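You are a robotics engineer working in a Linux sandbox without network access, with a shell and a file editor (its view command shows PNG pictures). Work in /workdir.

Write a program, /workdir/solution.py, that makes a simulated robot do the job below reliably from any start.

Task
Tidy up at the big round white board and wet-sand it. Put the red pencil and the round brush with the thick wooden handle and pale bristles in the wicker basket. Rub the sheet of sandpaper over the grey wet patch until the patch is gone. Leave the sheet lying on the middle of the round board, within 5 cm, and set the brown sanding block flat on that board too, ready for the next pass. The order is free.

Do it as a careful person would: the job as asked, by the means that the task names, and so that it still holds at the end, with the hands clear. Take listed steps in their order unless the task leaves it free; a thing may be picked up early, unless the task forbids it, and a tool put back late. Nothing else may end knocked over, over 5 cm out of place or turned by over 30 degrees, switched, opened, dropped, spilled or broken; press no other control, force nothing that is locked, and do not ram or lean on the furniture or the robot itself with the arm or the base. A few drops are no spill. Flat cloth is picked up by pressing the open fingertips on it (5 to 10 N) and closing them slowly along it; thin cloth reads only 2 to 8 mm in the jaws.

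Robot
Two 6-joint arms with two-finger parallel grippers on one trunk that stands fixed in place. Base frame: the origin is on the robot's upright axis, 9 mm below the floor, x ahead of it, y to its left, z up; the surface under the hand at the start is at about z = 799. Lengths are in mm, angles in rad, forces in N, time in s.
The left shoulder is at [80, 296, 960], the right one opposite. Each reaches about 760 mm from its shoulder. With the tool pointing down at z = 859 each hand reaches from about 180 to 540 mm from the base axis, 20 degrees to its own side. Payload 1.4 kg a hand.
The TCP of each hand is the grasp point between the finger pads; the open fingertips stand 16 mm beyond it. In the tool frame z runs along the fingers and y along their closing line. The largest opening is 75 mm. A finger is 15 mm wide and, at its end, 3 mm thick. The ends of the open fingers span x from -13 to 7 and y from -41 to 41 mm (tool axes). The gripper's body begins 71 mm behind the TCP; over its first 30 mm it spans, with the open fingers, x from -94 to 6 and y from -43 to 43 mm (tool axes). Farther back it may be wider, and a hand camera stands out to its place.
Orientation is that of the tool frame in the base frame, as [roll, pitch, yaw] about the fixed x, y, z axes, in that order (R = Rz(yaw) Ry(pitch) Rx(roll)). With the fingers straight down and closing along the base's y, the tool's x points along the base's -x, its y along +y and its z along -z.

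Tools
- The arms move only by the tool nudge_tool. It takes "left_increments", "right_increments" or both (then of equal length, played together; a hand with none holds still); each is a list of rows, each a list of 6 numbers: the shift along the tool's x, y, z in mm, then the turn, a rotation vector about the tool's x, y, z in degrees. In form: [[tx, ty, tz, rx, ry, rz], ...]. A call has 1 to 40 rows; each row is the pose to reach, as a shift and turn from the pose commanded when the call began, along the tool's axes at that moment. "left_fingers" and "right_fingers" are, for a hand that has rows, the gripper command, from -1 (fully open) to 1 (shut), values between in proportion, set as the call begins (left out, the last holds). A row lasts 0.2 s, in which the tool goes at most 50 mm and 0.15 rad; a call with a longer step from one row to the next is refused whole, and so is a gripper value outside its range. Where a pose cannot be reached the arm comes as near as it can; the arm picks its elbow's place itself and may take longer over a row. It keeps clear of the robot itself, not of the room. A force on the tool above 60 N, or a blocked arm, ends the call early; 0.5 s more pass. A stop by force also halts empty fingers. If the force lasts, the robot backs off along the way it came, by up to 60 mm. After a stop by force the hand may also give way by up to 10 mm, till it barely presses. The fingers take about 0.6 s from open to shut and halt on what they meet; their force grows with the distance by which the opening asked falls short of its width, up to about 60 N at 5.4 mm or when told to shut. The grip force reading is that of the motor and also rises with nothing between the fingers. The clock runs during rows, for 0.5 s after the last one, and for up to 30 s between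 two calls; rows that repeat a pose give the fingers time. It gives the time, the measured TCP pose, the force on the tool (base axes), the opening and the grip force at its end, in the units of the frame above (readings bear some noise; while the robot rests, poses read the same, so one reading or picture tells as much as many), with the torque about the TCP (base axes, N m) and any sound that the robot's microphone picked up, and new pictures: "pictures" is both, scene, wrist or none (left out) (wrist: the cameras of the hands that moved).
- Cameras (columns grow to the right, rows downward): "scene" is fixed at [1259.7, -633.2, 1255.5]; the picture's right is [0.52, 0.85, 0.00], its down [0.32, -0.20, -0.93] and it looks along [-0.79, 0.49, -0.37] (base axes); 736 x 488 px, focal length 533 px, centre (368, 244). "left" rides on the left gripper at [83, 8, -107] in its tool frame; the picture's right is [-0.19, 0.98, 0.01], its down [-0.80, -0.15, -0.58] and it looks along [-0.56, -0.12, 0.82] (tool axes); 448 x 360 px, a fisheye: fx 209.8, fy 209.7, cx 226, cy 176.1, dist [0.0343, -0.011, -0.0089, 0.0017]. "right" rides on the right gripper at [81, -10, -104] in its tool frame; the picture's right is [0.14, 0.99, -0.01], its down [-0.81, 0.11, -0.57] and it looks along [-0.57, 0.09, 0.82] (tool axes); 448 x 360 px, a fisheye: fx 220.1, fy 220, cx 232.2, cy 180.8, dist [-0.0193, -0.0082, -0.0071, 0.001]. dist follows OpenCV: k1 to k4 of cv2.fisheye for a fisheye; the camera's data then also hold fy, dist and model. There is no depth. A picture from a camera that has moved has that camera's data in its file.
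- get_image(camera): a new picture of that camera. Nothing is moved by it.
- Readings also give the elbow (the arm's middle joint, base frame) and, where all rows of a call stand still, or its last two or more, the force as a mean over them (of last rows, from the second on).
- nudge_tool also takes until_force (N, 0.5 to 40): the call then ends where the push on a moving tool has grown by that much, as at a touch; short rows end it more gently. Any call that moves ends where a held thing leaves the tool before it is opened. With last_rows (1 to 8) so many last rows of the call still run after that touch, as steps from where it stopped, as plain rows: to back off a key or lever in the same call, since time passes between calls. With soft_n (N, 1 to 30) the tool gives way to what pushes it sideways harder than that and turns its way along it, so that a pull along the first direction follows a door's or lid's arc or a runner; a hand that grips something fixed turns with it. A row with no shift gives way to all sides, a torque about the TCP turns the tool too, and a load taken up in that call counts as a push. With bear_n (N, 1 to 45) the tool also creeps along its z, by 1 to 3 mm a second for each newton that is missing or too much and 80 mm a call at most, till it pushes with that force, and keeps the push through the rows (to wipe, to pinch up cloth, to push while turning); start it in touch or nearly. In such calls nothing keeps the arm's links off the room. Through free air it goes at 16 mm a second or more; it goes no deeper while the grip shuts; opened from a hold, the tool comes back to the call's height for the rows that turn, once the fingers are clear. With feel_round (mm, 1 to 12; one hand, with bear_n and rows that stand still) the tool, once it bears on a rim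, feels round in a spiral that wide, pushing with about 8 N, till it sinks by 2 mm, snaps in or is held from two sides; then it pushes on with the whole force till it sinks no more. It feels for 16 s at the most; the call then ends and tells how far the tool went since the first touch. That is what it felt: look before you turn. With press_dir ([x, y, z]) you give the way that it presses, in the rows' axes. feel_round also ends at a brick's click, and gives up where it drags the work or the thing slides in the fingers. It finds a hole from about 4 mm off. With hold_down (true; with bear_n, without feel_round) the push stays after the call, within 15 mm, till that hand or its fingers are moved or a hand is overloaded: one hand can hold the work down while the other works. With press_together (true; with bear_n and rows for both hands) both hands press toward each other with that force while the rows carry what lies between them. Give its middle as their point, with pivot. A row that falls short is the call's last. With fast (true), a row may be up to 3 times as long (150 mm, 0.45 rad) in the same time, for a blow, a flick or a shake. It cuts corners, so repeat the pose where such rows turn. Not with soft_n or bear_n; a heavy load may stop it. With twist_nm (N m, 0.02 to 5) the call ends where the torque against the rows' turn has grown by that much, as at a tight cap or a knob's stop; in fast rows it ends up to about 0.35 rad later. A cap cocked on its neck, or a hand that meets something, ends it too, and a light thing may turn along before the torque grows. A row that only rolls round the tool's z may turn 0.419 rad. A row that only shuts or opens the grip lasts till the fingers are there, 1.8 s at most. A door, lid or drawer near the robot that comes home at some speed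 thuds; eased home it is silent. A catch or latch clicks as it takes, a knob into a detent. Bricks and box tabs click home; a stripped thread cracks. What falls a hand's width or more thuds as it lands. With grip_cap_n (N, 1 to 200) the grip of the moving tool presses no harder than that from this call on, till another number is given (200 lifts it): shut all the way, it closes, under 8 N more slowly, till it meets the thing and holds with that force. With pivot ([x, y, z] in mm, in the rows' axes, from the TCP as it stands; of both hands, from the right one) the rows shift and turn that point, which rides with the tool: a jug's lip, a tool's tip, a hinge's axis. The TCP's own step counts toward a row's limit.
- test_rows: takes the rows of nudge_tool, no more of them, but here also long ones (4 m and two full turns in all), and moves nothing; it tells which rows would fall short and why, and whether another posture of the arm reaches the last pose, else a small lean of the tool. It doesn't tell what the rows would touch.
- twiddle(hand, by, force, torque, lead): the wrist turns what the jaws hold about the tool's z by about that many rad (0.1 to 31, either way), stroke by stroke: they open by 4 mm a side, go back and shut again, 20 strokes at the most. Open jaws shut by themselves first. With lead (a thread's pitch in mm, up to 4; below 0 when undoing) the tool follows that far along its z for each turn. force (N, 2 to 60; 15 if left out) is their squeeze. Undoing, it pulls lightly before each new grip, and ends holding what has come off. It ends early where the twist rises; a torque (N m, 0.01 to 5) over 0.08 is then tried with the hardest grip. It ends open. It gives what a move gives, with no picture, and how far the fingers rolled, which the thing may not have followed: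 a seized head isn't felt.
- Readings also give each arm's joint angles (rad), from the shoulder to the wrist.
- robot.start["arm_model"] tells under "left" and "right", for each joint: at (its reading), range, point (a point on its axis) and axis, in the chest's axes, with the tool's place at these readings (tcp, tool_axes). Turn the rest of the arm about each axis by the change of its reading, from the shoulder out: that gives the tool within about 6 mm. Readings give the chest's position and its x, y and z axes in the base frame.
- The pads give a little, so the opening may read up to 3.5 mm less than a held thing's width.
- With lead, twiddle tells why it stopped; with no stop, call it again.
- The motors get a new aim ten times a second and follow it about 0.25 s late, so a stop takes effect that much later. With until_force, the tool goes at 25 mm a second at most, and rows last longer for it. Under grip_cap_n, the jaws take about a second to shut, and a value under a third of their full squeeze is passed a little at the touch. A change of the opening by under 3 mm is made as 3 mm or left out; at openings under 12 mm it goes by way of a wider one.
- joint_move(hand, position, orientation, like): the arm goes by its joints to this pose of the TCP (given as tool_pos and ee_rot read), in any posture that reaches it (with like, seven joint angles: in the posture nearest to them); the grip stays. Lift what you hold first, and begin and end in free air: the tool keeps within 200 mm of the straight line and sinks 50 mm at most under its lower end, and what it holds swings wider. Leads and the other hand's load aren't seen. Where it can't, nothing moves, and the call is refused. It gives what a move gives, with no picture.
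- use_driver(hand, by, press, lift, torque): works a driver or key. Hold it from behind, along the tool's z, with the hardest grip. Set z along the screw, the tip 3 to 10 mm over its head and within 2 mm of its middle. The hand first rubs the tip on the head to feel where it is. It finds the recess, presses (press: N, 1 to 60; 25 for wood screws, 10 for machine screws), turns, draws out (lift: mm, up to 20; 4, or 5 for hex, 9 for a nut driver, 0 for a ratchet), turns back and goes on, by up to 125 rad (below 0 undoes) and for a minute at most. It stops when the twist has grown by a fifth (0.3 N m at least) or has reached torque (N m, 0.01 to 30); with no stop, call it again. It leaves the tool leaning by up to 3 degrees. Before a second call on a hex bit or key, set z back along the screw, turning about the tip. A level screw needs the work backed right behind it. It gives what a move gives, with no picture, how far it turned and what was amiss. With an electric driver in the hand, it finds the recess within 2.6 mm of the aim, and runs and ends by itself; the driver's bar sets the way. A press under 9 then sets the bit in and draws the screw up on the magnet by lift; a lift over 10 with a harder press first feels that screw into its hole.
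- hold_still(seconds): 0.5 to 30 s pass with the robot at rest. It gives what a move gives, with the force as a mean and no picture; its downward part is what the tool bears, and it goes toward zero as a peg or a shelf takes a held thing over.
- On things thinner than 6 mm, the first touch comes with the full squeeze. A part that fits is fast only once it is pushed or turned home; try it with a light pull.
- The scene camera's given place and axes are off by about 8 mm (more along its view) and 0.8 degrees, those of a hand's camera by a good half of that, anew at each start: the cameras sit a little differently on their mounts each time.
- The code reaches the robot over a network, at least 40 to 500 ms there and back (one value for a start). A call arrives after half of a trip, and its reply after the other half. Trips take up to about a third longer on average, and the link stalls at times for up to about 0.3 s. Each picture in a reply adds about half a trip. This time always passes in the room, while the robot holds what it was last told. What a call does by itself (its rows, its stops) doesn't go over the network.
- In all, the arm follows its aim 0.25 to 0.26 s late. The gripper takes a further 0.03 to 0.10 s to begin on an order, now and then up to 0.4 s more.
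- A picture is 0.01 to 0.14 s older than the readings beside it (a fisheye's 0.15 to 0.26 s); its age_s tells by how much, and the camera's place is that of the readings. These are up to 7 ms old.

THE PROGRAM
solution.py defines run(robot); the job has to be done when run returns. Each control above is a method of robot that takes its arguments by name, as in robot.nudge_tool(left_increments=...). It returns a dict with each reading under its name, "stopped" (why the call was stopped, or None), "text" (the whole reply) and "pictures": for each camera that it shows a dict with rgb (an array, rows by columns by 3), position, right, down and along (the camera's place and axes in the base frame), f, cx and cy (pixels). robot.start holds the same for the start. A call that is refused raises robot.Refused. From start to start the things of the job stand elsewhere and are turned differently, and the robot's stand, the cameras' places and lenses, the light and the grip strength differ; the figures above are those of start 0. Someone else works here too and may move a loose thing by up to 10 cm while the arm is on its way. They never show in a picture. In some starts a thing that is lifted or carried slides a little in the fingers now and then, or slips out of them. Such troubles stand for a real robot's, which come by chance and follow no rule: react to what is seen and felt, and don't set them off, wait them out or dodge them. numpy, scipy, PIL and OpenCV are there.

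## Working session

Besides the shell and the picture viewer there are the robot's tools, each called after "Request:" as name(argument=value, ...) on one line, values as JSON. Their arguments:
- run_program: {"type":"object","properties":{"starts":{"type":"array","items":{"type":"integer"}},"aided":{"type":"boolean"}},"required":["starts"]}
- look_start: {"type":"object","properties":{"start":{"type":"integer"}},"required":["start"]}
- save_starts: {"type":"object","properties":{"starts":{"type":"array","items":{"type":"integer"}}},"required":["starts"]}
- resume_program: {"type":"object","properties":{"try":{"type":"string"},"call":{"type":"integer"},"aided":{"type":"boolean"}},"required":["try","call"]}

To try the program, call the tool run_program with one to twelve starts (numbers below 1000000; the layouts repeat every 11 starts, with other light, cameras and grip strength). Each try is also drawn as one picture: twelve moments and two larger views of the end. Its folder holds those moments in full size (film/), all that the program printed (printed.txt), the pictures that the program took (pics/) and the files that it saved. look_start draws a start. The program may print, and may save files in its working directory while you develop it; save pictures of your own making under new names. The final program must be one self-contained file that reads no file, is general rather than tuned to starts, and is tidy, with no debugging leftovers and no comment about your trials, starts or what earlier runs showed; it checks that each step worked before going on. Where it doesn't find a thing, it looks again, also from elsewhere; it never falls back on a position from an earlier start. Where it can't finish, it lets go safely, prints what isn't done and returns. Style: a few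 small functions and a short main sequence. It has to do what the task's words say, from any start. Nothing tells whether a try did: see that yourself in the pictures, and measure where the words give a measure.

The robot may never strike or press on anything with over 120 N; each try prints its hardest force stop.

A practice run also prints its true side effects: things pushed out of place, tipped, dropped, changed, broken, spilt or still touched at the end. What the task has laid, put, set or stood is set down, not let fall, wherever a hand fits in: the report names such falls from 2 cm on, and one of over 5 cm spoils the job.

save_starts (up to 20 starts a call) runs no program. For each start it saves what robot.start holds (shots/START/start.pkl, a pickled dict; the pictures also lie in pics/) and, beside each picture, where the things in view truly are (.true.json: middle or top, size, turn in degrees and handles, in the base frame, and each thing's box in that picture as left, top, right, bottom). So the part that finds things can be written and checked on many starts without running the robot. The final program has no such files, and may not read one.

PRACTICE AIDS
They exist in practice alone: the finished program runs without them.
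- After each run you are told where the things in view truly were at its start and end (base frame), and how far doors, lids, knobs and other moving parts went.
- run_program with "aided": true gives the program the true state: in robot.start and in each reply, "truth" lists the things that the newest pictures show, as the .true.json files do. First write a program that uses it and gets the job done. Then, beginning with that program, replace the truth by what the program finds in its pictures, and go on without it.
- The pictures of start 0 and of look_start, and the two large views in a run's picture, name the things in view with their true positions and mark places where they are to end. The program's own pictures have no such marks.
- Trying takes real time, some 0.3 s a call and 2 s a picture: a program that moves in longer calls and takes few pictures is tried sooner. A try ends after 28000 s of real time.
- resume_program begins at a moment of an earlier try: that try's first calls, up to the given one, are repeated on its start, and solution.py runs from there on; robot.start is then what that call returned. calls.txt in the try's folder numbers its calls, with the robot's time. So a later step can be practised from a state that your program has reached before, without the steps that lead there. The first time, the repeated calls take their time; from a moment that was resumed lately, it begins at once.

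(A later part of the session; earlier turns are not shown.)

```bash
cd /workdir && ls && cat build.sh ed.py dev.py cam.py && cat src/a_arm.py src/b_view.py
```

```text
__pycache__
build.sh
cam.py
dev.py
dump.py
ed.py
kin.py
lib0.py
lib1.py
mont.py
my
ov.py
pics
runs
shots
show.py
solution.py
src
start0
t1.py
t2.py
t3.py
t4.py
#!/bin/bash
# build.sh [dev|aided|final]
cd /workdir; cat src/[a-e]_*.py > solution.py
[ "$1" = aided ] && cat src/y_aided.py >> solution.py
[ "$1" != final ] && cat src/z_dev.py >> solution.py
python3 -m py_compile solution.py; wc -l solution.py
import glob
def sub(a,b,n=1):
    hits=[f for f in sorted(glob.glob('/workdir/src/*.py')) if a in open(f).read()]
    assert len(hits)==1,(hits,a[:60])
    s=open(hits[0]).read(); assert s.count(a)==n,(s.count(a),a[:60]); open(hits[0],'w').write(s.replace(a,b))
def between(a,b,new):
    hits=[f for f in sorted(glob.glob('/workdir/src/[a-e]*.py')) if a in open(f).read()]
    assert len(hits)==1,(hits,a)
    s=open(hits[0]).read(); i=s.index(a); j=s.index(b,i+len(a)) if b else len(s); open(hits[0],'w').write(s[:i]+new+s[j:])
import glob,pickle,sys,time
exec(''.join(open(f).read() for f in sorted(glob.glob('/workdir/src/[a-e]_*.py'))))
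from mont import mont
np.set_printoptions(precision=1,suppress=True,linewidth=200)
class Rb: pass
N={'pencil':'pencil','brush':'round wax brush','block':'sanding block','basket':'wicker basket','bottle':'spray bottle','sheet':'220-grit sandpaper'}
def rundir(k): return glob.glob('/workdir/runs/%03d_start%s'%(int(str(k).split('_')[0]),(str(k)+'_*').split('_')[1]))[0]
def loadrun(k,placed=True):
    L=pickle.load(open(rundir(k)+'/log.pkl','rb')); rb=Rb(); rb.start=L['start']; V=[]
    for i,l in enumerate(L['views']):
        a=Arm(rb,l['side']); a.reply=l['reply']; pic=l['reply']['pictures'][l['side']]
        p,R=forward(a.base,a.read()); a.lens_shift=l['pose'][2]-(pic['position']-p)@R
        v=View(a,pic)
        if placed: v.p,v.R=l['pose'][:2]; v.eye=v.p+v.R@v.lens
        v.l=l; v.n=i; v.tag=l['tag']; v.side=l['side']; v.arm=a; V.append(v)
    return V
def rimpic(v,board=None):
    im=v.rgb[:,:,::-1].astype('uint8').copy(); board=v.l['board'] if board is None else board
    for u in v.pixels(board+BOARD_RADIUS*heading(np.linspace(0,6.28,80))): cv2.circle(im,tuple(int(round(x)) for x in u),1,(0,255,0),-1)
    im[cv2.Canny((v.clear*255).astype('uint8'),50,100)>0]=(255,100,0)
    cv2.putText(im,f"{v.n} {v.tag[-26:-5]}",(3,14),0,.5,(0,255,0),1); return im
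import numpy as np, cv2, json, pickle
from scipy.spatial.transform import Rotation as Rot
class Cam:
    def __init__(s,p):
        s.rgb=p.get('rgb'); s.p=np.array(p['position'],float)
        R=np.array([p['right'],p['down'],p['along']],float).T
        u,_,v=np.linalg.svd(R); s.R=u@v
        s.f=np.array([p['f'],p.get('fy',p['f'])]); s.c=np.array([p['cx'],p['cy']]); s.k=p.get('dist')
    def proj(s,X):
        q=(np.asarray(X,float)-s.p)@s.R
        if s.k is None: return q[...,:2]/q[...,2:]*s.f+s.c
        r=np.hypot(q[...,0],q[...,1])+1e-9; t=np.arctan2(r,q[...,2]); t2=t*t
        d=t*(1+t2*(s.k[0]+t2*(s.k[1]+t2*(s.k[2]+t2*s.k[3]))))
        return q[...,:2]*(d/r)[...,None]*s.f+s.c
    def rays(s,uv):
        m=(np.asarray(uv,float)-s.c)/s.f
        if s.k is None:
            q=np.concatenate([m,np.ones_like(m[...,:1])],-1)
        else:
            d=np.linalg.norm(m,axis=-1)+1e-9; t=d.copy()
            for _ in range(8):
                t2=t*t; t=d/(1+t2*(s.k[0]+t2*(s.k[1]+t2*(s.k[2]+t2*s.k[3]))))
            q=np.concatenate([m*(np.sin(t)/d)[...,None],np.cos(t)[...,None]],-1)
        q=q/np.linalg.norm(q,axis=-1,keepdims=True)
        return q@s.R.T
    def hit(s,uv,z):
        d=s.rays(uv); return s.p+d*((z-s.p[2])/d[...,2])[...,None]
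def load(s):
    T={}
    for c in ('scene','left','right'):
        for t in json.load(open(f'shots/{s}/pics/000_{c}.true.json'))['things']: T[t['name']]=t
    return pickle.load(open(f'shots/{s}/start.pkl','rb')),T
"""Tidy up at the round board and wet-sand it.

The hand cameras do all the finding; the fingertips and the board's rim calibrate them.
Lengths are in mm, angles in rad and forces in N. A pose is a position and a rotation matrix.
"""
from collections import namedtuple

import cv2
import numpy as np
from scipy import ndimage
from scipy.optimize import least_squares
from scipy.spatial.transform import Rotation

UP = np.array([0.0, 0.0, 1.0])
TABLE_GUESS = 799.0
BOARD_RADIUS, BOARD_HEIGHT = 228.5, 25.0
BASKET_WALL = np.array([[78.0, 5.0], [135.0, 82.0]])  # radius and height of its foot and rim

# The things to carry. holds: where they may be gripped, from the middle along the length; tips:
# height of the fingertips over the support; gap: opening before the grip; jaws: openings that
# mean "held"; roll: largest lean of the hand about the length, in degrees.
Item = namedtuple("Item", "length width height holds tips gap jaws roll")
ITEMS = {
    "pencil": Item(172, 8, 8, holds=(-20, 0, 20), tips=0, gap=36, jaws=(3, 12), roll=0),
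    "brush": Item(178, 38, 38, holds=(-45, -14, 24), tips=0, gap=64, jaws=(17, 45), roll=30),
    "block": Item(110, 62, 30, holds=(-20, 0, 20), tips=6, gap=75, jaws=(52, 69), roll=10),
}


class Trouble(Exception):
    """A step did not work."""


# ---------------------------------------------------------------- arms

UPPER_ARM, FOREARM, FOREARM_KINK, WRIST = 264.0, 252.3, 0.2401, 73.9
WRIST_TO_TCP = np.array([44.0, 0.0, 166.4])
JOINT_LOW = np.array([-2.5, -1.5, 0.52, -1.52, -1.5, -2.04])
JOINT_HIGH = np.array([2.5, 2.0, 3.0, 1.52, 1.5, 2.04])
STIFFNESS = np.array([80.0, 80.0, 80.0, 10.0, 10.0, 10.0]) * 1000  # N mm / rad
FINGERTIPS = np.array([[5.6, -39.0, 16.0], [5.6, 39.0, 16.0]])  # the corners that a camera sees


def turn(axes, *angles):
    angles = np.stack(np.broadcast_arrays(*angles), -1)
    matrices = Rotation.from_euler(axes, angles.reshape(-1, len(axes))).as_matrix()
    return matrices.reshape(angles.shape[:-1] + (3, 3))


def heading(yaw):
    return np.stack([np.cos(yaw), np.sin(yaw), np.zeros_like(yaw)], -1)


def apart(a, b):
    """Level distance."""
    return np.linalg.norm((a - b)[..., :2], axis=-1)


def downward(yaw, pitch=0.0, roll=0.0):
    """Fingers down, closing across yaw, their tips pitched toward it, then rolled about it."""
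    return turn("ZXY", yaw, roll, np.pi - pitch)


def forward(base, q):
    q = np.moveaxis(q, -1, 0)
    slopes = q[1], q[1] + q[2] - FOREARM_KINK, q[1] + q[2] + q[3]
    links = list(zip((UPPER_ARM, FOREARM, WRIST), slopes))
    out = 20 + sum(length * np.sin(slope) for length, slope in links)
    up = sum(length * np.cos(slope) for length, slope in links)
    R = turn("Z", q[0]) @ turn("YXZ", slopes[2], q[4], q[5])
    return base + heading(q[0]) * out[..., None] + UP * up[..., None] + R @ WRIST_TO_TCP, R


def inverse(base, p, R):
    x, y, z = np.moveaxis(p - R @ WRIST_TO_TCP - base, -1, 0)
    swing = np.arctan2(y, x)
    M = turn("Z", -swing) @ R
    slope = np.arctan2(M[..., 0, 2], M[..., 2, 2]) % (2 * np.pi)
    out, up = np.hypot(x, y) - 20 - WRIST * np.sin(slope), z - WRIST * np.cos(slope)
    cosine = (out ** 2 + up ** 2 - UPPER_ARM ** 2 - FOREARM ** 2) / (2 * UPPER_ARM * FOREARM)
    bend = np.arccos(np.clip(cosine, -1, 1))
    shoulder = np.arctan2(out, up) - np.arctan2(np.sin(bend), UPPER_ARM / FOREARM + np.cos(bend))
    elbow = bend + FOREARM_KINK
    return np.stack([swing, shoulder, elbow, slope - shoulder - elbow,
                     -np.arcsin(M[..., 1, 2]), np.arctan2(M[..., 1, 0], M[..., 1, 1])], -1)


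def leeway(q):
    return np.minimum(q - JOINT_LOW, JOINT_HIGH - q).min(-1)


class Arm:
    """One arm. Its true joint angles are taken to be the read ones plus self.offset."""

    def __init__(self, robot, side):
        self.robot, self.side, self.reply = robot, side, robot.start
        x, y, _ = robot.start["arm_model"][side]["point"][0]
        self.base = np.array([x, y, 0.0]) + robot.start["chest position"]
        self.command = self.read()
        self.offset = self.usual_offset = np.zeros(6)
        self.lens_shift = np.zeros(3)
        self.load = np.zeros((0, 4))  # balls round what it holds, in the tool frame

    def read(self):
        R = turn("xyz", *self.reply[self.side + "_ee_rot"])
        return inverse(self.base, np.array(self.reply[self.side + "_tool_pos"]), R)

    def pose(self):
        return forward(self.base, self.read() + self.offset)

    def opening(self):
        return self.reply[self.side + "_width"]

    def bearing(self, p):
        return np.arctan2(p[1] - self.base[1], p[0] - self.base[0])

    def exact(self, p, R):
        return inverse(self.base, p, R) - self.offset

    def joints(self, p, R, margin=0.0):
        """Angles for a pose; the fingers lean outward as far as is needed to reach it."""
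        bearing = self.bearing(p)
        q = self.exact(p, turn("ZYZ", bearing, -np.arange(0, 1.2, 0.01), -bearing) @ R)
        within = leeway(q * [1, 1, 1, 1, 1, 0]) > margin
        if not within.any():
            raise Trouble("out of reach")
        return q[within.argmax()]

    def pushing(self, q, force):
        """The command with which the soft joints, standing at q, exert this force."""
        levers = (forward(self.base, q + 1e-4 * np.eye(6))[0] - forward(self.base, q)[0]) / 1e-4
        return q + levers @ force / STIFFNESS

    def follow(self, path, pace=35.0, gap=None, rest=0):
        """Pass through these joint angles at pace mm a row at the most, then rest some rows."""
        rows = [self.command]
        for q in np.clip(path, JOINT_LOW, JOINT_HIGH):
            p, R = forward(self.base, np.linspace(rows[-1], q, 9))
            shift = np.linalg.norm(np.diff(p, axis=0), axis=1).max()
            angle = Rotation.from_matrix(R[1:] @ R[:-1].transpose(0, 2, 1)).magnitude().max()
            count = int(8 * max(shift / pace, angle / 0.12)) + 1
            rows += list(np.linspace(rows[-1], q, count + 1)[1:])
        rows = rows[1:] + rows[-1:] * rest
        for first in range(0, len(rows), 40):
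            self.send(np.array(rows[first:first + 40]), gap)

    def send(self, rows, gap=None, **order):
        (p0, R0), (p, R) = forward(self.base, self.command), forward(self.base, rows)
        steps = np.c_[(p - p0) @ R0, Rotation.from_matrix(R0.T @ R).as_rotvec(degrees=True)]
        order[self.side + "_increments"] = steps.tolist()
        if gap is not None:
            order[self.side + "_fingers"] = float(np.clip(1 - gap / 37.5, -1, 1))
        self.reply = self.robot.nudge_tool(**order)
        self.command = rows[-1]
        if self.reply["stopped"] or "out of reach" in self.reply["text"]:
            self.command = self.read()
            raise Trouble(self.reply["stopped"] or "the arm fell short")

    def snap(self):
        self.send(self.command[None], pictures="wrist")
        return View(self, self.reply["pictures"][self.side])

    def grip(self, gap):
        self.follow([self.command], gap=gap, rest=4)

    def sink(self, p, R, give=5.0):
        """Go on down toward p in small steps, steering over it, till the hand is there or
        trails its command by give mm more than in free air. Tells how far over p it is."""
        aim = forward(self.base, self.command + self.offset)[0]
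        here, free_lag, stalls = self.pose()[0], 8.0, 0
        for _ in range(40):
            if not stalls:
                aim[:2] += np.clip(0.4 * (p - here)[:2], -4, 4)
            aim[2] -= 5
            self.follow([self.joints(aim, R)])
            before, here = here, self.pose()[0]
            if before[2] - here[2] > 3.5:
                free_lag = max(here[2] - aim[2], 8.0)
            stalls = stalls + 1 if here[2] - aim[2] > free_lag + 1 else 0
            if stalls > 1 and here[2] - aim[2] > free_lag + give or here[2] < p[2] + 2:
                break
        return here[2] - p[2]

    def settle(self, p, R, within=2.0):
        """Go to a pose nearby and steer out the level error that the joints' friction leaves."""
        aim = p.copy()
        for _ in range(4):
            self.follow([self.joints(aim, R)], pace=15)
            if apart(p, self.pose()[0]) < within:
                break
            aim[:2] += np.clip(0.8 * (p - self.pose()[0])[:2], -8, 8)


# ---------------------------------------------------------------- hand cameras

class View:
    """A picture of a hand camera, with the means to go between its pixels and the room."""

    def __init__(self, arm, picture):
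        self.base, self.q, self.opening = arm.base, arm.read(), arm.opening()
        self.rgb = picture["rgb"].astype(np.float32)
        self.focal = np.array([picture["f"], picture["fy"]])
        self.middle = np.array([picture["cx"], picture["cy"]])
        self.bulge = np.r_[picture["dist"][::-1], 1.0]
        p, R = forward(self.base, self.q)
        self.lens = (picture["position"] - p) @ R + arm.lens_shift
        self.mount = R.T @ np.array([picture["right"], picture["down"], picture["along"]]).T
        self.place(arm.offset)
        self.clear = self.unhidden()

    def place(self, offset):
        self.p, self.R = forward(self.base, self.q + offset)
        self.eye = self.p + self.R @ self.lens

    def tool_pixels(self, points):
        ray = (points - self.lens) @ self.mount
        across = np.hypot(ray[..., 0], ray[..., 1]) + 1e-9
        angle = np.minimum(np.arctan2(across, ray[..., 2]), 1.4)
        scale = angle * np.polyval(self.bulge, angle ** 2) / across
        return ray[..., :2] * scale[..., None] * self.focal + self.middle

    def pixels(self, points):
        return self.tool_pixels((points - self.p) @ self.R)

    def unhidden(self):
        """1 where the picture shows the room, 0 on the hand and outside the lens's circle."""
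        rows, columns = np.indices(self.rgb.shape[:2])
        rim = np.hypot(columns - self.middle[0], rows - self.middle[1])
        clear = (rim < 0.48 * self.rgb.shape[1]).astype(np.uint8)
        finger = np.array([[7, 0, 16], [7, 3, 16], [-13, 0, 16], [7, 0, -60], [7, 28, -50],
                           [7, 28, -62], [-92, 0, -55], [-92, 15, -55]]) + [0, self.opening / 2, 0]
        body = np.array([[x, y, z] for x in (-94, 6) for y in (-50, 0, 50) for z in (-58, -150)])
        for part in (finger, finger * [1, -1, 1], body):
            cv2.fillConvexPoly(clear, cv2.convexHull(self.tool_pixels(part).astype(np.int32)), 0)
        return cv2.erode(clear, np.ones((7, 7), np.uint8)).astype(np.float32)


def sample(image, pixels):
    pixels = pixels.astype(np.float32)
    return cv2.remap(image, pixels[..., 0], pixels[..., 1], cv2.INTER_LINEAR)


def blur(image, sigma):
    return cv2.GaussianBlur(image, (0, 0), sigma)


def level_grid(centre, half, cell):
    """Points of a level square; x grows along its rows and y down its columns."""
    x, y = np.meshgrid(*[np.arange(-(half // cell), half // cell + 1) * cell] * 2)
    return centre + np.stack([x, y, np.zeros_like(x)], -1)


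def lens_error(views):
    """How far the lens sits from its given place, by where the open fingertips show."""
    view, brightest = views[0], blur(np.max([v.rgb.max(2) for v in views], 0), 0.8)
    seen = []
    for tip in FINGERTIPS:
        points = level_grid(tip, 16, 0.5)
        shade = sample(brightest, view.tool_pixels(points))
        blobs, _ = ndimage.label(shade < np.percentile(shade, [1, 70]).mean())
        finger = points[blobs == blobs.flat[shade.argmin()]]
        seen.append(finger[np.argsort(-finger[:, 0])[:12]].mean(0))
    scale = apart(*FINGERTIPS) / apart(*seen)
    error = FINGERTIPS.mean(0) + scale * (view.lens - np.mean(seen, 0)) - view.lens
    return error if np.linalg.norm(error) < 22 else np.zeros(3)


def paleness(view):
    return blur(np.log(view.rgb[..., 1] + view.rgb[..., 2] + 16), 0.8)


def rough_board(views):
    """The middle of the disc that stands out palest from what is round it."""
    points = level_grid(views[0].base * [1, 1, 0] + UP * (TABLE_GUESS + BOARD_HEIGHT), 1100, 8)
    radius = apart(level_grid(UP, 310, 8), UP) - BOARD_RADIUS
    pixels = [view.pixels(points) for view in views]
    weights = [sample(view.clear, at) for view, at in zip(views, pixels)]
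    total = sum(w * sample(paleness(v), at) for v, at, w in zip(views, pixels, weights))
    seen, means, cover = (sum(weights) > 0.5).astype(np.float32), [], 1.0
    mosaic = total / np.maximum(sum(weights), 0.5) * seen
    for band in (radius < -20, (radius > 20) & (radius < 80)):
        kernel = band / band.sum()
        share = cv2.filter2D(seen, -1, kernel)
        means.append(cv2.filter2D(mosaic, -1, kernel) / np.maximum(share, 0.01))
        cover = np.minimum(cover, share)
    score = (2 * means[0] - means[1]) * (cover > 0.6) * (apart(points, views[0].base) < 800)
    return points.reshape(-1, 3)[score.argmax()]


def rim_marks(view, board, reach):
    """Points of the board's rim, their outward normals in the picture, and the pixels within
    reach along these at which the picture darkens most."""
    out = heading(np.linspace(0, 2 * np.pi, 120, endpoint=False))
    points = board + BOARD_RADIUS * out
    at = view.pixels(points)
    normal = (view.pixels(points + np.cross(UP, out)) - at) @ [[0, 1], [-1, 0]]
    normal /= np.linalg.norm(normal, axis=1, keepdims=True) + 1e-9
    line = at[:, None] + normal[:, None] * np.arange(-reach - 1, reach + 1.1, 0.25)[:, None]
    shade = sample(paleness(view), line)
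    fall = (shade[:, :-8] - shade[:, 8:]) * sample(view.clear, line)[:, 4:-4]
    fall *= np.exp(2 * (shade[:, :-8] - shade.max(1, keepdims=True)))
    good = (fall.max(1) > 0.06) & (sample(view.clear, at[None])[0] > 0.9)
    return points[good], normal[good], line[np.arange(len(line)), fall.argmax(1) + 4][good]


def fit_rim(views, board, offset, doubt, reaches):
    """The joint offsets and the board's middle with which the rim lands where the views show it.
    doubt: how far off each joint, the TCP and the board may be."""
    base, q = views[0].base, np.array([view.q for view in views])
    tcp = forward(base, q + offset)[0]

    def misfit(change):
        errors = []
        for view, (points, normal, edge) in zip(views, marks):
            view.place(offset + change[:6])
            error = ((view.pixels(points - found + board + change[6:]) - edge) * normal).sum(1)
            errors.append(0.7 * np.arctan(error * 4 / reach))
        drift = (forward(base, q + offset + change[:6])[0] - tcp).ravel()
        return np.concatenate([*errors, change[:6] / doubt[0], drift / doubt[1],
                               change[6:] / doubt[2]])

    change = np.zeros(9)
    for reach in reaches:
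        found = board + change[6:]
        for view in views:
            view.place(offset + change[:6])
        marks = [rim_marks(view, found, reach) for view in views]
        change = least_squares(misfit, change, x_scale=[0.01] * 6 + [3] * 3, max_nfev=12).x
    for view in views:
        view.place(offset + change[:6])
    return offset + change[:6], board + change[6:]
```

```bash
cd /workdir && cat src/c_find.py src/d_plan.py src/e_steps.py
```

```text
Spot = namedtuple("Spot", "p yaw")
# ---------------------------------------------------------------- planning

def hand_balls(gap):
    """Balls (x, y, z, radius in the tool frame) that cover the hand but for its fingertips."""
    finger = np.array([[-3, 3, -15, 9], [-28, 2, -22, 7], [-3, 8, -35, 10], [-5, 14, -54, 14],
                       [-45, 8, -52, 13], [-82, 4, -58, 12]]) + [0, gap / 2, 0, 0]
    half = np.r_[finger, [[-8, 29, -85, 16], [-44, 29, -85, 16], [-80, 29, -85, 16]]]
    camera_and_wrist = [[90, 0, -114, 27], [35, 0, -120, 10], [-44, 0, -125, 34], [-44, 0, -170, 58]]
    return np.r_[half, half * [1, -1, 1, 1], camera_and_wrist]


def item_balls(item, centre, axis):
    spread = np.linspace(-1, 1, 7)[:, None] * (item.length - item.width) / 2
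    return np.c_[centre + spread * axis, np.full(7, item.width / 2)]


def to_segment(points, a, b):
    share = np.clip((points - a) @ (b - a) / ((b - a) @ (b - a)), 0, 1)
    return np.linalg.norm(points - a - share[..., None] * (b - a), axis=-1)


def clearance(bench, p, R, balls, but=None):
    """For each pose, the least gap between the balls and the known things."""
    points = p[..., None, :] + balls[:, :3] @ np.swapaxes(R, -1, -2)
    height = points[..., 2] - bench.table()

    def to_cylinder(centre, radius, top):
        return np.maximum(apart(points, centre) - radius, height - top)

    gaps = [height, to_cylinder(bench.board, BOARD_RADIUS, BOARD_HEIGHT)]
    for name, spot in bench.spots.items():
        if name == "basket":
            gaps.append(to_segment(np.stack([apart(points, spot.p), height], -1), *BASKET_WALL) - 8)
        elif name == "bottle":
            gaps.append(to_cylinder(spot.p, 45, 190))
        elif name in ITEMS and name != but:
            half = heading(spot.yaw) * (ITEMS[name].length - ITEMS[name].width) / 2
            gaps.append(to_segment(points, spot.p - half, spot.p + half) - ITEMS[name].width / 2)
    return (np.min(gaps, 0) - balls[:, 3]).min(-1)


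def awkwardness(bench, arm, p, R, name, gap):
    """Cost of poses: lean, nearness to other things and to the joints' ends."""
    room = clearance(bench, p, R, hand_balls(gap), but=name)
    spare = leeway(arm.exact(p, R))
    cost = (np.arccos(np.clip(-R[..., 2, 2], -1, 1)) / 0.35) ** 2
    cost += (np.maximum(18 - room, 0) / 8) ** 2 + (np.maximum(0.3 - spare, 0) / 0.15) ** 2
    return np.where((spare > 0.08) & (room > -15), cost, np.inf)


def choices(*ranges):
    return [values.ravel() for values in np.meshgrid(*ranges, indexing="ij")]


def plan_release(bench, arm, name, pitch, centre):
    """Cost and hand pose for setting down a thing held at this pitch, with its middle at centre
    in the tool frame: the block on a free part of the board, the others in the basket."""
    yaws = np.radians(np.arange(0, 360, 15))
    if name == "block":
        yaw, around, out = choices(yaws, yaws, [135, 150, 165])
        R = downward(yaw, pitch)
        goal = bench.board + heading(around) * out[:, None] + UP * ITEMS[name].height / 2
        cost = block_crowding(bench, goal, yaw)
    else:
        yaw, roll, short = choices(yaws, np.radians(np.arange(-40, 41, 10)), [0, 15, 30])
        R = downward(yaw, pitch, roll)
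        basket = bench.spots["basket"].p
        goal = basket - heading(arm.bearing(basket)) * short[:, None]
        goal[:, 2] = bench.table() + 24 + ITEMS[name].height / 2
        cost = (short / 20) ** 2
    p = goal - R @ centre
    cost = cost + awkwardness(bench, arm, p, R, name, ITEMS[name].gap - 10)
    return cost.min(), p[cost.argmin()], R[cost.argmin()]


def block_crowding(bench, goal, yaw):
    """Cost of places for the block: nearness to the rim, the sheet, the middle and the patch."""
    item = ITEMS["block"]
    outline = np.c_[(*choices([-0.5, 0, 0.5], [-0.5, 0, 0.5], [0]),)] * [item.length, item.width, 0]
    outline = goal[:, None] + outline @ turn("Z", -yaw)
    from_middle = apart(outline, bench.board)
    room = np.minimum(BOARD_RADIUS - from_middle, from_middle - 85)
    for name, radius in (("sheet", 90), ("patch", 120)):
        if name in bench.spots:
            room = np.minimum(room, apart(outline, bench.spots[name].p) - radius)
    room = room.min(1)
    return np.where(room > 5, (np.maximum(35 - room, 0) / 10) ** 2, np.inf)


Grasp = namedtuple("Grasp", "cost p R pitch")


def plan_grasp(bench, arm, name, like=None):
    """The handiest grasp from which the thing can also be set down; near to like, if given."""
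    item, spot = ITEMS[name], bench.spots[name]
    flip, pitch, roll, slide = choices([0, np.pi], np.radians(np.arange(-20, 41, 5)),
                                       np.radians(np.arange(-item.roll, item.roll + 1, 5)),
                                       item.holds)
    R = downward(spot.yaw + flip, pitch, roll)
    hold = spot.p + heading(spot.yaw) * slide[:, None]
    tips = np.c_[(*choices([-10, 7], np.array([-0.5, 0.5]) * np.mean(item.jaws), [16]),)]
    lowest = (R[:, 2] @ tips.T).min(1)
    p = hold + R[..., 2] * ((item.tips - item.height / 2 - lowest) / R[:, 2, 2])[:, None]
    cost = awkwardness(bench, arm, p, R, name, item.gap)
    cost += (slide / 22) ** 2 + (np.degrees(roll) / (item.roll + 1)) ** 2
    if like is not None:
        cost += (Rotation.from_matrix(like.T @ R).magnitude() / 0.15).clip(0, 2) ** 2
    total = np.full(len(cost), np.inf)
    for i in np.argsort(cost)[:40]:
        if cost[i] < total.min():
            total[i] = cost[i] + plan_release(bench, arm, name, pitch[i], (spot.p - p[i]) @ R[i])[0]
    best = total.argmin()
    return Grasp(total[best], p[best], R[best], pitch[best])


def travel(bench, arm, p, R, gap=None, pace=35.0):
    """Go to a pose in the air, rising on the way as far as is needed to pass over things."""
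    here, attitude = forward(arm.base, arm.command + arm.offset)
    tips = [[-3, side * arm.opening() / 2, 8, 10] for side in (-1, 1)]
    balls = np.r_[hand_balls(max(arm.opening(), gap or 0)), tips, arm.load]
    for level in np.arange(min(here[2], p[2]), max(here[2], p[2], bench.table() + 220) + 15, 15):
        ends = [arm.joints(np.r_[at[:2], max(at[2], level)], turned)
                for at, turned in ((here, attitude), (p, R))]
        if clearance(bench, *forward(arm.base, np.linspace(*ends, 30) + arm.offset), balls).min() > 25:
            break
    arm.follow([*ends, arm.joints(p, R)], pace, gap, rest=1)


# ---------------------------------------------------------------- looking round

class Bench:
    """The two arms and what is known of the things before them."""

    def __init__(self, robot):
        self.right, self.left = self.arms = Arm(robot, "right"), Arm(robot, "left")
        self.board = None  # the middle of its top
        self.spots = {}

    def table(self):
        return self.board[2] - BOARD_HEIGHT


def aloft(arm, bearing, out, pitch):
    """Joint angles that hold the hand high over everything on the table."""
    p = arm.base * [1, 1, 0] + heading(bearing) * out + UP * (TABLE_GUESS + 250)
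    return arm.joints(p, downward(bearing, pitch))


def rise(arm, height=TABLE_GUESS + 230):
    """Lift the hand straight up, drawing it in where the arm is too short for that."""
    p, R = forward(arm.base, arm.command + arm.offset)
    inward = -heading(arm.bearing(p)) * (apart(p, arm.base) > 480) * 0.5
    lifts = np.linspace(0, max(height - p[2], 0), 7)[1:]
    arm.follow([arm.joints(p + UP * lift + inward * max(lift - 60, 0), R) for lift in lifts])


def park(arm):
    resting = aloft(arm, np.sign(arm.base[1]) * 0.5, 260, 0.2)
    if abs(arm.command - resting).max() > 0.2:
        rise(arm)
        arm.follow([resting])


def sweep(arm):
    """Pictures from high up of all of the table that the arm can reach."""
    stops = [(42, 370, 18), (15, 280, 10)]
    if arm.side == "right":
        stops = [(-50, 330, 14), (-15, 300, 10), (15, 250, 5), (25, 390, 20), (55, 280, 10)]
    rise(arm)
    for inward, out, pitch in stops:
        bearing = -np.sign(arm.base[1]) * np.radians(inward)
        arm.follow([aloft(arm, bearing, out, np.radians(pitch))], gap=None if len(arm.load) else 75)
        yield arm.snap()


def survey(bench):
    """Find the board, calibrate both arms on it and take stock of the things."""
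    views = {}
    for arm in (bench.left, bench.right):
        views[arm] = list(sweep(arm))
        park(bench.left)
        arm.lens_shift = lens_error(views[arm])
        for view in views[arm]:
            view.lens = view.lens + arm.lens_shift
    bench.board = rough_board(views[bench.right])
    for arm, board_doubt in ((bench.right, 100), (bench.left, 0.1)):
        arm.offset, bench.board = fit_rim(views[arm], bench.board, arm.offset,
                                          (0.04, 10, board_doubt), (30, 20, 12, 8, 5))
        arm.usual_offset = arm.offset
    take_stock(bench, views[bench.right] + views[bench.left])


def look(bench, arm):
    """A new picture, placed by the board's rim."""
    view = arm.snap()
    arm.offset, _ = fit_rim([view], bench.board, arm.usual_offset, (0.01, 3, 0.1), (12, 6, 4))
    return view


# ---------------------------------------------------------------- carrying

def holding(arm, name):
    return ITEMS[name].jaws[0] < arm.opening() < ITEMS[name].jaws[1]


def home_in(bench, arm, name):
    """Come down over the thing, looking and planning anew, till it lies where the hand aims."""
    item, grasp, near = ITEMS[name], plan_grasp(bench, arm, name), False
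    for _ in range(8):
        if not np.isfinite(grasp.cost):
            raise Trouble(f"no way to grasp the {name}")
        if near:
            arm.follow([arm.joints(grasp.p + UP * (item.height - item.tips + 22), grasp.R)], 15)
        else:
            travel(bench, arm, grasp.p + UP * 70 - grasp.R[:, 2] * 60, grasp.R, gap=item.gap)
        before, aimed = bench.spots[name], grasp
        refind(bench, look(bench, arm), name)
        grasp = plan_grasp(bench, arm, name, like=aimed.R)
        moved = apart(before.p, bench.spots[name].p)
        turned = Rotation.from_matrix(aimed.R.T @ grasp.R).magnitude()
        if near and moved < 10 and turned < 0.2 and np.isfinite(grasp.cost):
            return grasp
        near = moved < 30 and turned < 0.4
    raise Trouble(f"could not line up with the {name}")


def pick(bench, arm, name):
    """Take the thing. Tells the hand's pitch against it and its middle in the tool frame."""
    item, grasp = ITEMS[name], home_in(bench, arm, name)
    arm.settle(grasp.p + UP * (item.height - item.tips + 10), grasp.R, (item.gap - item.width) / 6)
    below = 0 if item.tips else 20
    if arm.sink(grasp.p - UP * below, grasp.R) - below > 14:
        raise Trouble(f"the fingers did not get down beside the {name}")
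    look(bench, arm)
    arm.grip(0)
    p, R = arm.pose()
    spot = bench.spots.pop(name)
    centre = (spot.p - p) @ R * [1, 0, 1]
    arm.load = item_balls(item, centre, heading(spot.yaw) @ R)
    arm.follow([arm.joints(grasp.p + UP * 45, grasp.R)], pace=12)
    if not holding(arm, name):
        raise Trouble(f"the {name} is not in the fingers")
    return grasp.pitch, centre


def set_down(bench, arm, name, pitch, centre):
    """Carry the thing to its place, lower it till it rests there and let go."""
    guide = "sheet" if name == "block" else "basket"
    for _ in range(4):
        cost, p, R = plan_release(bench, arm, name, pitch, centre)
        travel(bench, arm, p + UP * (50 if name == "block" else 105), R, pace=25)
        before = bench.spots[guide]
        refind(bench, look(bench, arm), guide)
        if apart(before.p, bench.spots[guide].p) < 12:
            break
    arm.follow([arm.joints(p + UP * lift, R) for lift in (45, 25)], pace=12)
    arm.sink(p - UP * 35, R, give=7)
    if not holding(arm, name):
        raise Trouble(f"the {name} slipped out of the fingers")
    let_go(arm)


def let_go(arm):
    arm.follow([arm.pushing(arm.read(), -UP)], pace=10)
    arm.grip(arm.opening() + 16)
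    arm.load = np.zeros((0, 4))
    p, R = forward(arm.base, arm.command + arm.offset)
    arm.follow([arm.joints(p + UP * 40, R)], pace=10)
    rise(arm, p[2] + 120)


def carry(bench, name):
    arm = min(bench.arms, key=lambda arm: plan_grasp(bench, arm, name).cost + 3 * (arm is bench.left))
    park(bench.left if arm is bench.right else bench.right)
    set_down(bench, arm, name, *pick(bench, arm, name))
    look(bench, arm)


# ---------------------------------------------------------------- sanding

PRESS, DRAG = 5.5, 2.5


def press_on_sheet(bench, arm):
    """Set the shut fingertips on the middle of the sheet."""
    for height in (130, 50):
        p = bench.spots["sheet"].p
        R = forward(arm.base, arm.joints(p, downward(arm.bearing(p)), 0.15) + arm.offset)[1]
        travel(bench, arm, p + UP * height, R, gap=0)
        refind(bench, look(bench, arm), "sheet")
    p = bench.spots["sheet"].p
    arm.settle(p + UP * 32, R, 5)
    arm.sink(p - UP * 10, R)


def drag(arm, corners):
    """Slide the pressed fingertips along these corners, making up for the joints' give."""
    at, path = arm.pose()[0], []
    for corner in corners:
        to = np.r_[corner[:2], at[2]]
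        force = DRAG * (to - at) / max(apart(to, at), 1) - PRESS * UP
        for p in np.linspace(at, to, int(apart(to, at) / 15) + 2):
            path.append(arm.pushing(arm.joints(p, downward(arm.bearing(p)), 0.12), force))
        at = to
    arm.follow(path + [arm.pushing(arm.joints(at, downward(arm.bearing(at)), 0.12), -PRESS * UP)], pace=18)


def strokes(centre, radius, yaw):
    """Corners of close back-and-forth strokes that cover a disc."""
    corners = []
    for i, across in enumerate(np.arange(4 - radius, radius, 8)):
        half = np.sqrt(radius ** 2 - across ** 2) * (-1) ** i
        corners += [[-half, across, 0], [half, across, 0]]
    return centre + corners @ turn("Z", -yaw)


def sand(bench):
    arm = bench.right
    park(bench.left)
    press_on_sheet(bench, arm)
    patch = bench.spots["patch"].p
    drag(arm, [*strokes(patch, 42, arm.bearing(patch) + np.pi / 2), bench.board])
    look(bench, arm)
    rise(arm, bench.board[2] + 100)
    arm.follow([aloft(arm, arm.bearing(bench.board), 330, 0.25)])
    refind(bench, look(bench, arm), "sheet")
    del bench.spots["patch"]


def run(robot):
    bench = Bench(robot)
    survey(bench)
    for name in ("pencil", "brush", "patch", "block"):
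        for _ in range(3):
            try:
                sand(bench) if name == "patch" else carry(bench, name)
                break
            except Trouble as e:
                print(name, e)
                for arm in bench.arms:
                    arm.load = np.zeros((0, 4))
                    rise(arm)
                refind(bench, look(bench, bench.right), name)
    rise(bench.right)
    bench.right.follow([aloft(bench.right, bench.right.bearing(bench.board) + .3, 330, 0.25)])
    look(bench, bench.right)
```

```bash
cd /workdir && cat src/y_aided.py src/z_dev.py; ls runs; ls runs/009_start10; wc runs/009_start10/out.txt
```

```text
_N={'pencil':'pencil','brush':'round wax brush','block':'sanding block','basket':'wicker basket','bottle':'spray bottle','sheet':'220-grit sandpaper'}
_G=[]
def refind(bench, view, name):
    t=_TR.get(_N[name])
    if t: bench.spots[name]=Spot(np.array(t['centre'])+_G[0],np.radians(t.get('yaw',0))); say('# truth',name,t['centre'],t.get('yaw'),t.get('tilt'))
def take_stock(bench, views):
    b=_TR['round board']; _G.append(bench.board-[*b['centre'][:2],b['foot_top_z'][1]])
    for n in _N: refind(bench,None,n)
    say('# true board',b['centre'],b['foot_top_z'])
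    bench.spots['patch']=Spot(bench.board+turn('Z',np.radians(b['yaw']-95))@[-83,105,0],0)


# ======== development hooks
import pickle, sys, time, traceback
np.set_printoptions(precision=1, suppress=True, linewidth=200)
_OUT = open('out.txt', 'w'); _LOG = []; _TR = {}; _B = []
def say(*a): print(*a, file=_OUT, flush=True)
def _who(n=2): return '/'.join(f.name for f in traceback.extract_stack()[:-n] if f.filename.endswith('solution.py') and f.name[0] != '_' and f.name not in ('run', 'follow', '<lambda>'))
_send = Arm.send
def _send2(s, rows, gap=None, **o):
    try: _send(s, rows, gap, **o)
    finally:
        r = s.reply
        for t in r.get('truth', []) or []: _TR[t['name']] = dict(t, t=r['t'])
        p, R = forward(s.base, s.read()); c, C = forward(s.base, rows[-1])
        extra = [x for x in r['text'].split('\n') if not x.startswith(('left_', 'right_', 'chest', 't:')) and 'allow a turn' not in x and 'pic' not in x]
        say(' ', s.side[0], _who(), 't%.0f' % r['t'], s.pose()[0], 'e', p - c, 'F', r[s.side + '_contact_force'], 'w', s.opening(), extra or '')
Arm.send = _send2
_snap = Arm.snap
def _snap2(s):
    v = _snap(s); v.n = len(_LOG)
    _LOG.append(dict(reply=s.reply, side=s.side, tag=_who(), TR=dict(_TR), view=v, usual=s.usual_offset, spots={k: tuple(x) for k, x in _B[0].spots.items()}))
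    return v
Arm.snap = _snap2
_init = Bench.__init__
def _init2(s, robot):
    _init(s, robot); _B.append(s)
    for t in robot.start.get('truth', []) or []: _TR[t['name']] = dict(t, t=0)
Bench.__init__ = _init2
def _wrap(name, show):
    f = globals()[name]
    def _g(*a, **k):
        try: r = f(*a, **k)
        except Trouble as e:
            say('#', name, 'TROUBLE', e); raise
        say('#', name, show(r, *a)); return r
    globals()[name] = _g
_wrap('fit_rim', lambda r, v, b, o, *a: f'v{v[0].n} {np.degrees(r[0])} {r[1]} shift {v[0].p - forward(v[0].base, v[0].q + o)[0]}')
_wrap('lens_error', lambda r, *a: r)
_wrap('rough_board', lambda r, *a: r)
_wrap('home_in', lambda r, b, a, n: f'{n} {a.side} cost {r.cost:.1f} {r.p} zaxis {r.R[:, 2] * 57} pitch {r.pitch * 57.3:.0f}')
_run = run
def run(robot):
    t0 = time.process_time()
    try: _run(robot)
    except Exception as e: say(traceback.format_exc()); print('CRASH', repr(e))
    finally:
        for l in _LOG:
            v = l.pop('view'); l['pose'] = (v.p, v.R, v.lens); l['board'] = _B[0].board
        say('# cpu', time.process_time() - t0)
        pickle.dump(dict(start={k: v for k, v in robot.start.items() if k != 'pictures'}, views=_LOG), open('log.pkl', 'wb'))
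002_start0
003_start0
004_start4
005_start4
006_start4
007_start2
008_start0
008_start1
008_start2
008_start5
009_start10
009_start11
009_start12
009_start16
009_start3
009_start6
calls.txt
film
film.png
log.pkl
out.txt
pics
printed.txt
solution.py
  209  3343 17935 runs/009_start10/out.txt
```

```bash
cd /workdir && grep -n "home_in\b.*brush\|TROUBLE" runs/009_start10/out.txt | head; awk 'NR>=62 && NR<=100' runs/009_start10/out.txt | cut -c1-170
```

```text
76:# home_in brush right cost 5.1 [543.8 -87.1 800. ] zaxis [  6.8   8.7 -55.9] pitch 10
100:# home_in brush right cost 5.0 [543.8 -87.1 800. ] zaxis [  6.8   8.7 -55.9] pitch 10
124:# home_in brush right cost 5.0 [543.8 -87.1 800. ] zaxis [  6.8   8.7 -55.9] pitch 10
  r carry/set_down/let_go t66 [402.5 115.9 840. ] e [2.  2.  4.3] F [-0.5, -1.1, 1.7] w 6.4 
  r carry/set_down/let_go/grip t68 [403.  115.7 839.8] e [2.4 1.8 4.1] F [1.4, 1.1, 1.7] w 22.5 
  r carry/set_down/let_go t70 [399.7 110.8 863.5] e [ -1.2  -3.6 -11.3] F [0.2, -0.4, -2.7] w 22.5 
  r carry/set_down/let_go/rise t72 [394.7 105.9 944.6] e [  0.1  -0.8 -10.5] F [8.3, 10.5, 1.6] w 22.5 
  r carry/look/snap t73 [394.5 105.8 945.7] e [-0.1 -0.9 -9.4] F [2.8, 2.9, -0.4] w 22.5 
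# fit_rim v11 [-0.1 -1.6 -0.5 -4.3 -0.6 -1.4] [ 454.1 -367.2  807.8] shift [0. 0. 0.]
  r carry/pick/home_in/travel t77 [536.4 -96.3 933.3] e [-0.  -0.1  4.3] F [-9.4, -3.7, -3.5] w 64.1 
  r carry/pick/home_in/look/snap t78 [536.4 -96.2 933.4] e [-0.   0.   4.4] F [-7.6, -2.6, -2.4] w 64.1 
# fit_rim v12 [-0.2 -1.4 -0.5 -4.4 -0.2 -2.1] [ 454.1 -367.2  807.8] shift [ 1.7 -1.8 -0.9]
# truth brush [532.0, -43.0, 799.0] 78.0 1
  r carry/pick/home_in t80 [545.2 -89.  867.8] e [ 1.5 -1.8  7.4] F [-3.6, -1.5, 1.1] w 64.1 
  r carry/pick/home_in/look/snap t81 [544.9 -88.9 867.1] e [ 1.2 -1.7  6.7] F [-2.7, -1.3, 0.6] w 64.1 
# fit_rim v13 [-0.4 -1.4 -0.3 -4.2 -0.2 -1.9] [ 454.1 -367.2  807.8] shift [ 0.7 -4.2 -1.7]
# truth brush [532.0, -43.0, 799.0] 78.0 1
# home_in brush right cost 5.1 [543.8 -87.1 800. ] zaxis [  6.8   8.7 -55.9] pitch 10
  r carry/pick/settle t82 [544.6 -89.2 855.1] e [ 0.9 -1.9  6.8] F [0.2, 0.1, 1.4] w 64.1 
  r carry/pick/sink t83 [545.7 -88.6 850.8] e [ 2.4 -2.1  7.4] F [-1.3, -0.9, 1.2] w 64.1 
  r carry/pick/sink t84 [543.6 -88.6 838.6] e [ 0.8 -2.8  0.5] F [10.6, 4.4, 0.4] w 64.1 
  r carry/pick/sink t85 [543.6 -86.2 835.8] e [ 0.8 -1.   2.6] F [5.0, 1.9, 0.5] w 64.1 
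  r carry/pick/sink t86 [543.3 -87.3 830.1] e [ 0.4 -1.8  2. ] F [0.5, 0.2, -0.7] w 64.1 
  r carry/pick/sink t87 [543.9 -86.5 826.1] e [ 0.8 -1.   2.9] F [3.9, 1.4, 1.0] w 64.1 
  r carry/pick/sink t88 [543.3 -87.3 820.1] e [ 0.1 -1.6  2. ] F [5.3, 2.1, 1.1] w 64.1 
  r carry/pick/sink t89 [545.6 -86.2 819.6] e [ 2.4 -0.5  6.3] F [0.1, -1.1, 2.1] w 64.1 
  r carry/pick/sink t90 [545.8 -86.2 818.6] e [ 3.4 -0.1 10.2] F [9.3, 4.5, 4.7] w 64.1 
  r carry/pick/sink t91 [545.7 -86.1 818.3] e [ 3.4  0.1 14.8] F [10.6, 3.5, 6.4] w 64.1 
  r rise t94 [ 469.  -117.6 1024.6] e [ 2.1  1.8 -4.4] F [5.0, 1.8, 3.1] w 64.1 
  l rise t96 [ 291.7  433.  1054.3] e [1.3 1.  0.7] F [2.0, 0.5, 0.4] w 75.0 
  r look/snap t97 [ 469.1 -118.  1024.5] e [ 2.2  1.5 -4.5] F [4.8, 1.9, 1.1] w 64.1 
# fit_rim v14 [-0.2 -1.4 -0.4 -4.4 -0.6 -1.6] [ 454.1 -367.2  807.8] shift [ 0.8 -0.8 -1.8]
# truth brush [532.0, -43.0, 799.0] 78.0 1
  r carry/pick/home_in/travel t99 [535.6 -97.4 933.4] e [-0.9 -1.2  4.4] F [-4.4, -2.1, 0.6] w 64.1 
  r carry/pick/home_in/look/snap t100 [535.6 -97.4 933.4] e [-0.9 -1.2  4.4] F [-4.8, -1.4, -0.2] w 64.1 
# fit_rim v15 [-0.2 -1.4 -0.5 -4.4 -0.3 -2. ] [ 454.1 -367.2  807.8] shift [ 1.7 -1.8 -1.3]
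# truth brush [532.0, -43.0, 799.0] 78.0 1
  r carry/pick/home_in t102 [546.4 -88.7 867.5] e [ 2.7 -1.5  7.2] F [3.4, 1.9, 1.0] w 64.1 
  r carry/pick/home_in/look/snap t103 [546.3 -88.7 867.3] e [ 2.6 -1.5  7. ] F [1.3, -0.9, 0.9] w 64.1 
# fit_rim v16 [-0.4 -1.4 -0.4 -4.2 -0.2 -2. ] [ 454.1 -367.2  807.8] shift [ 0.9 -3.9 -1.5]
# truth brush [532.0, -43.0, 799.0] 78.0 1
# home_in brush right cost 5.0 [543.8 -87.1 800. ] zaxis [  6.8   8.7 -55.9] pitch 10
```

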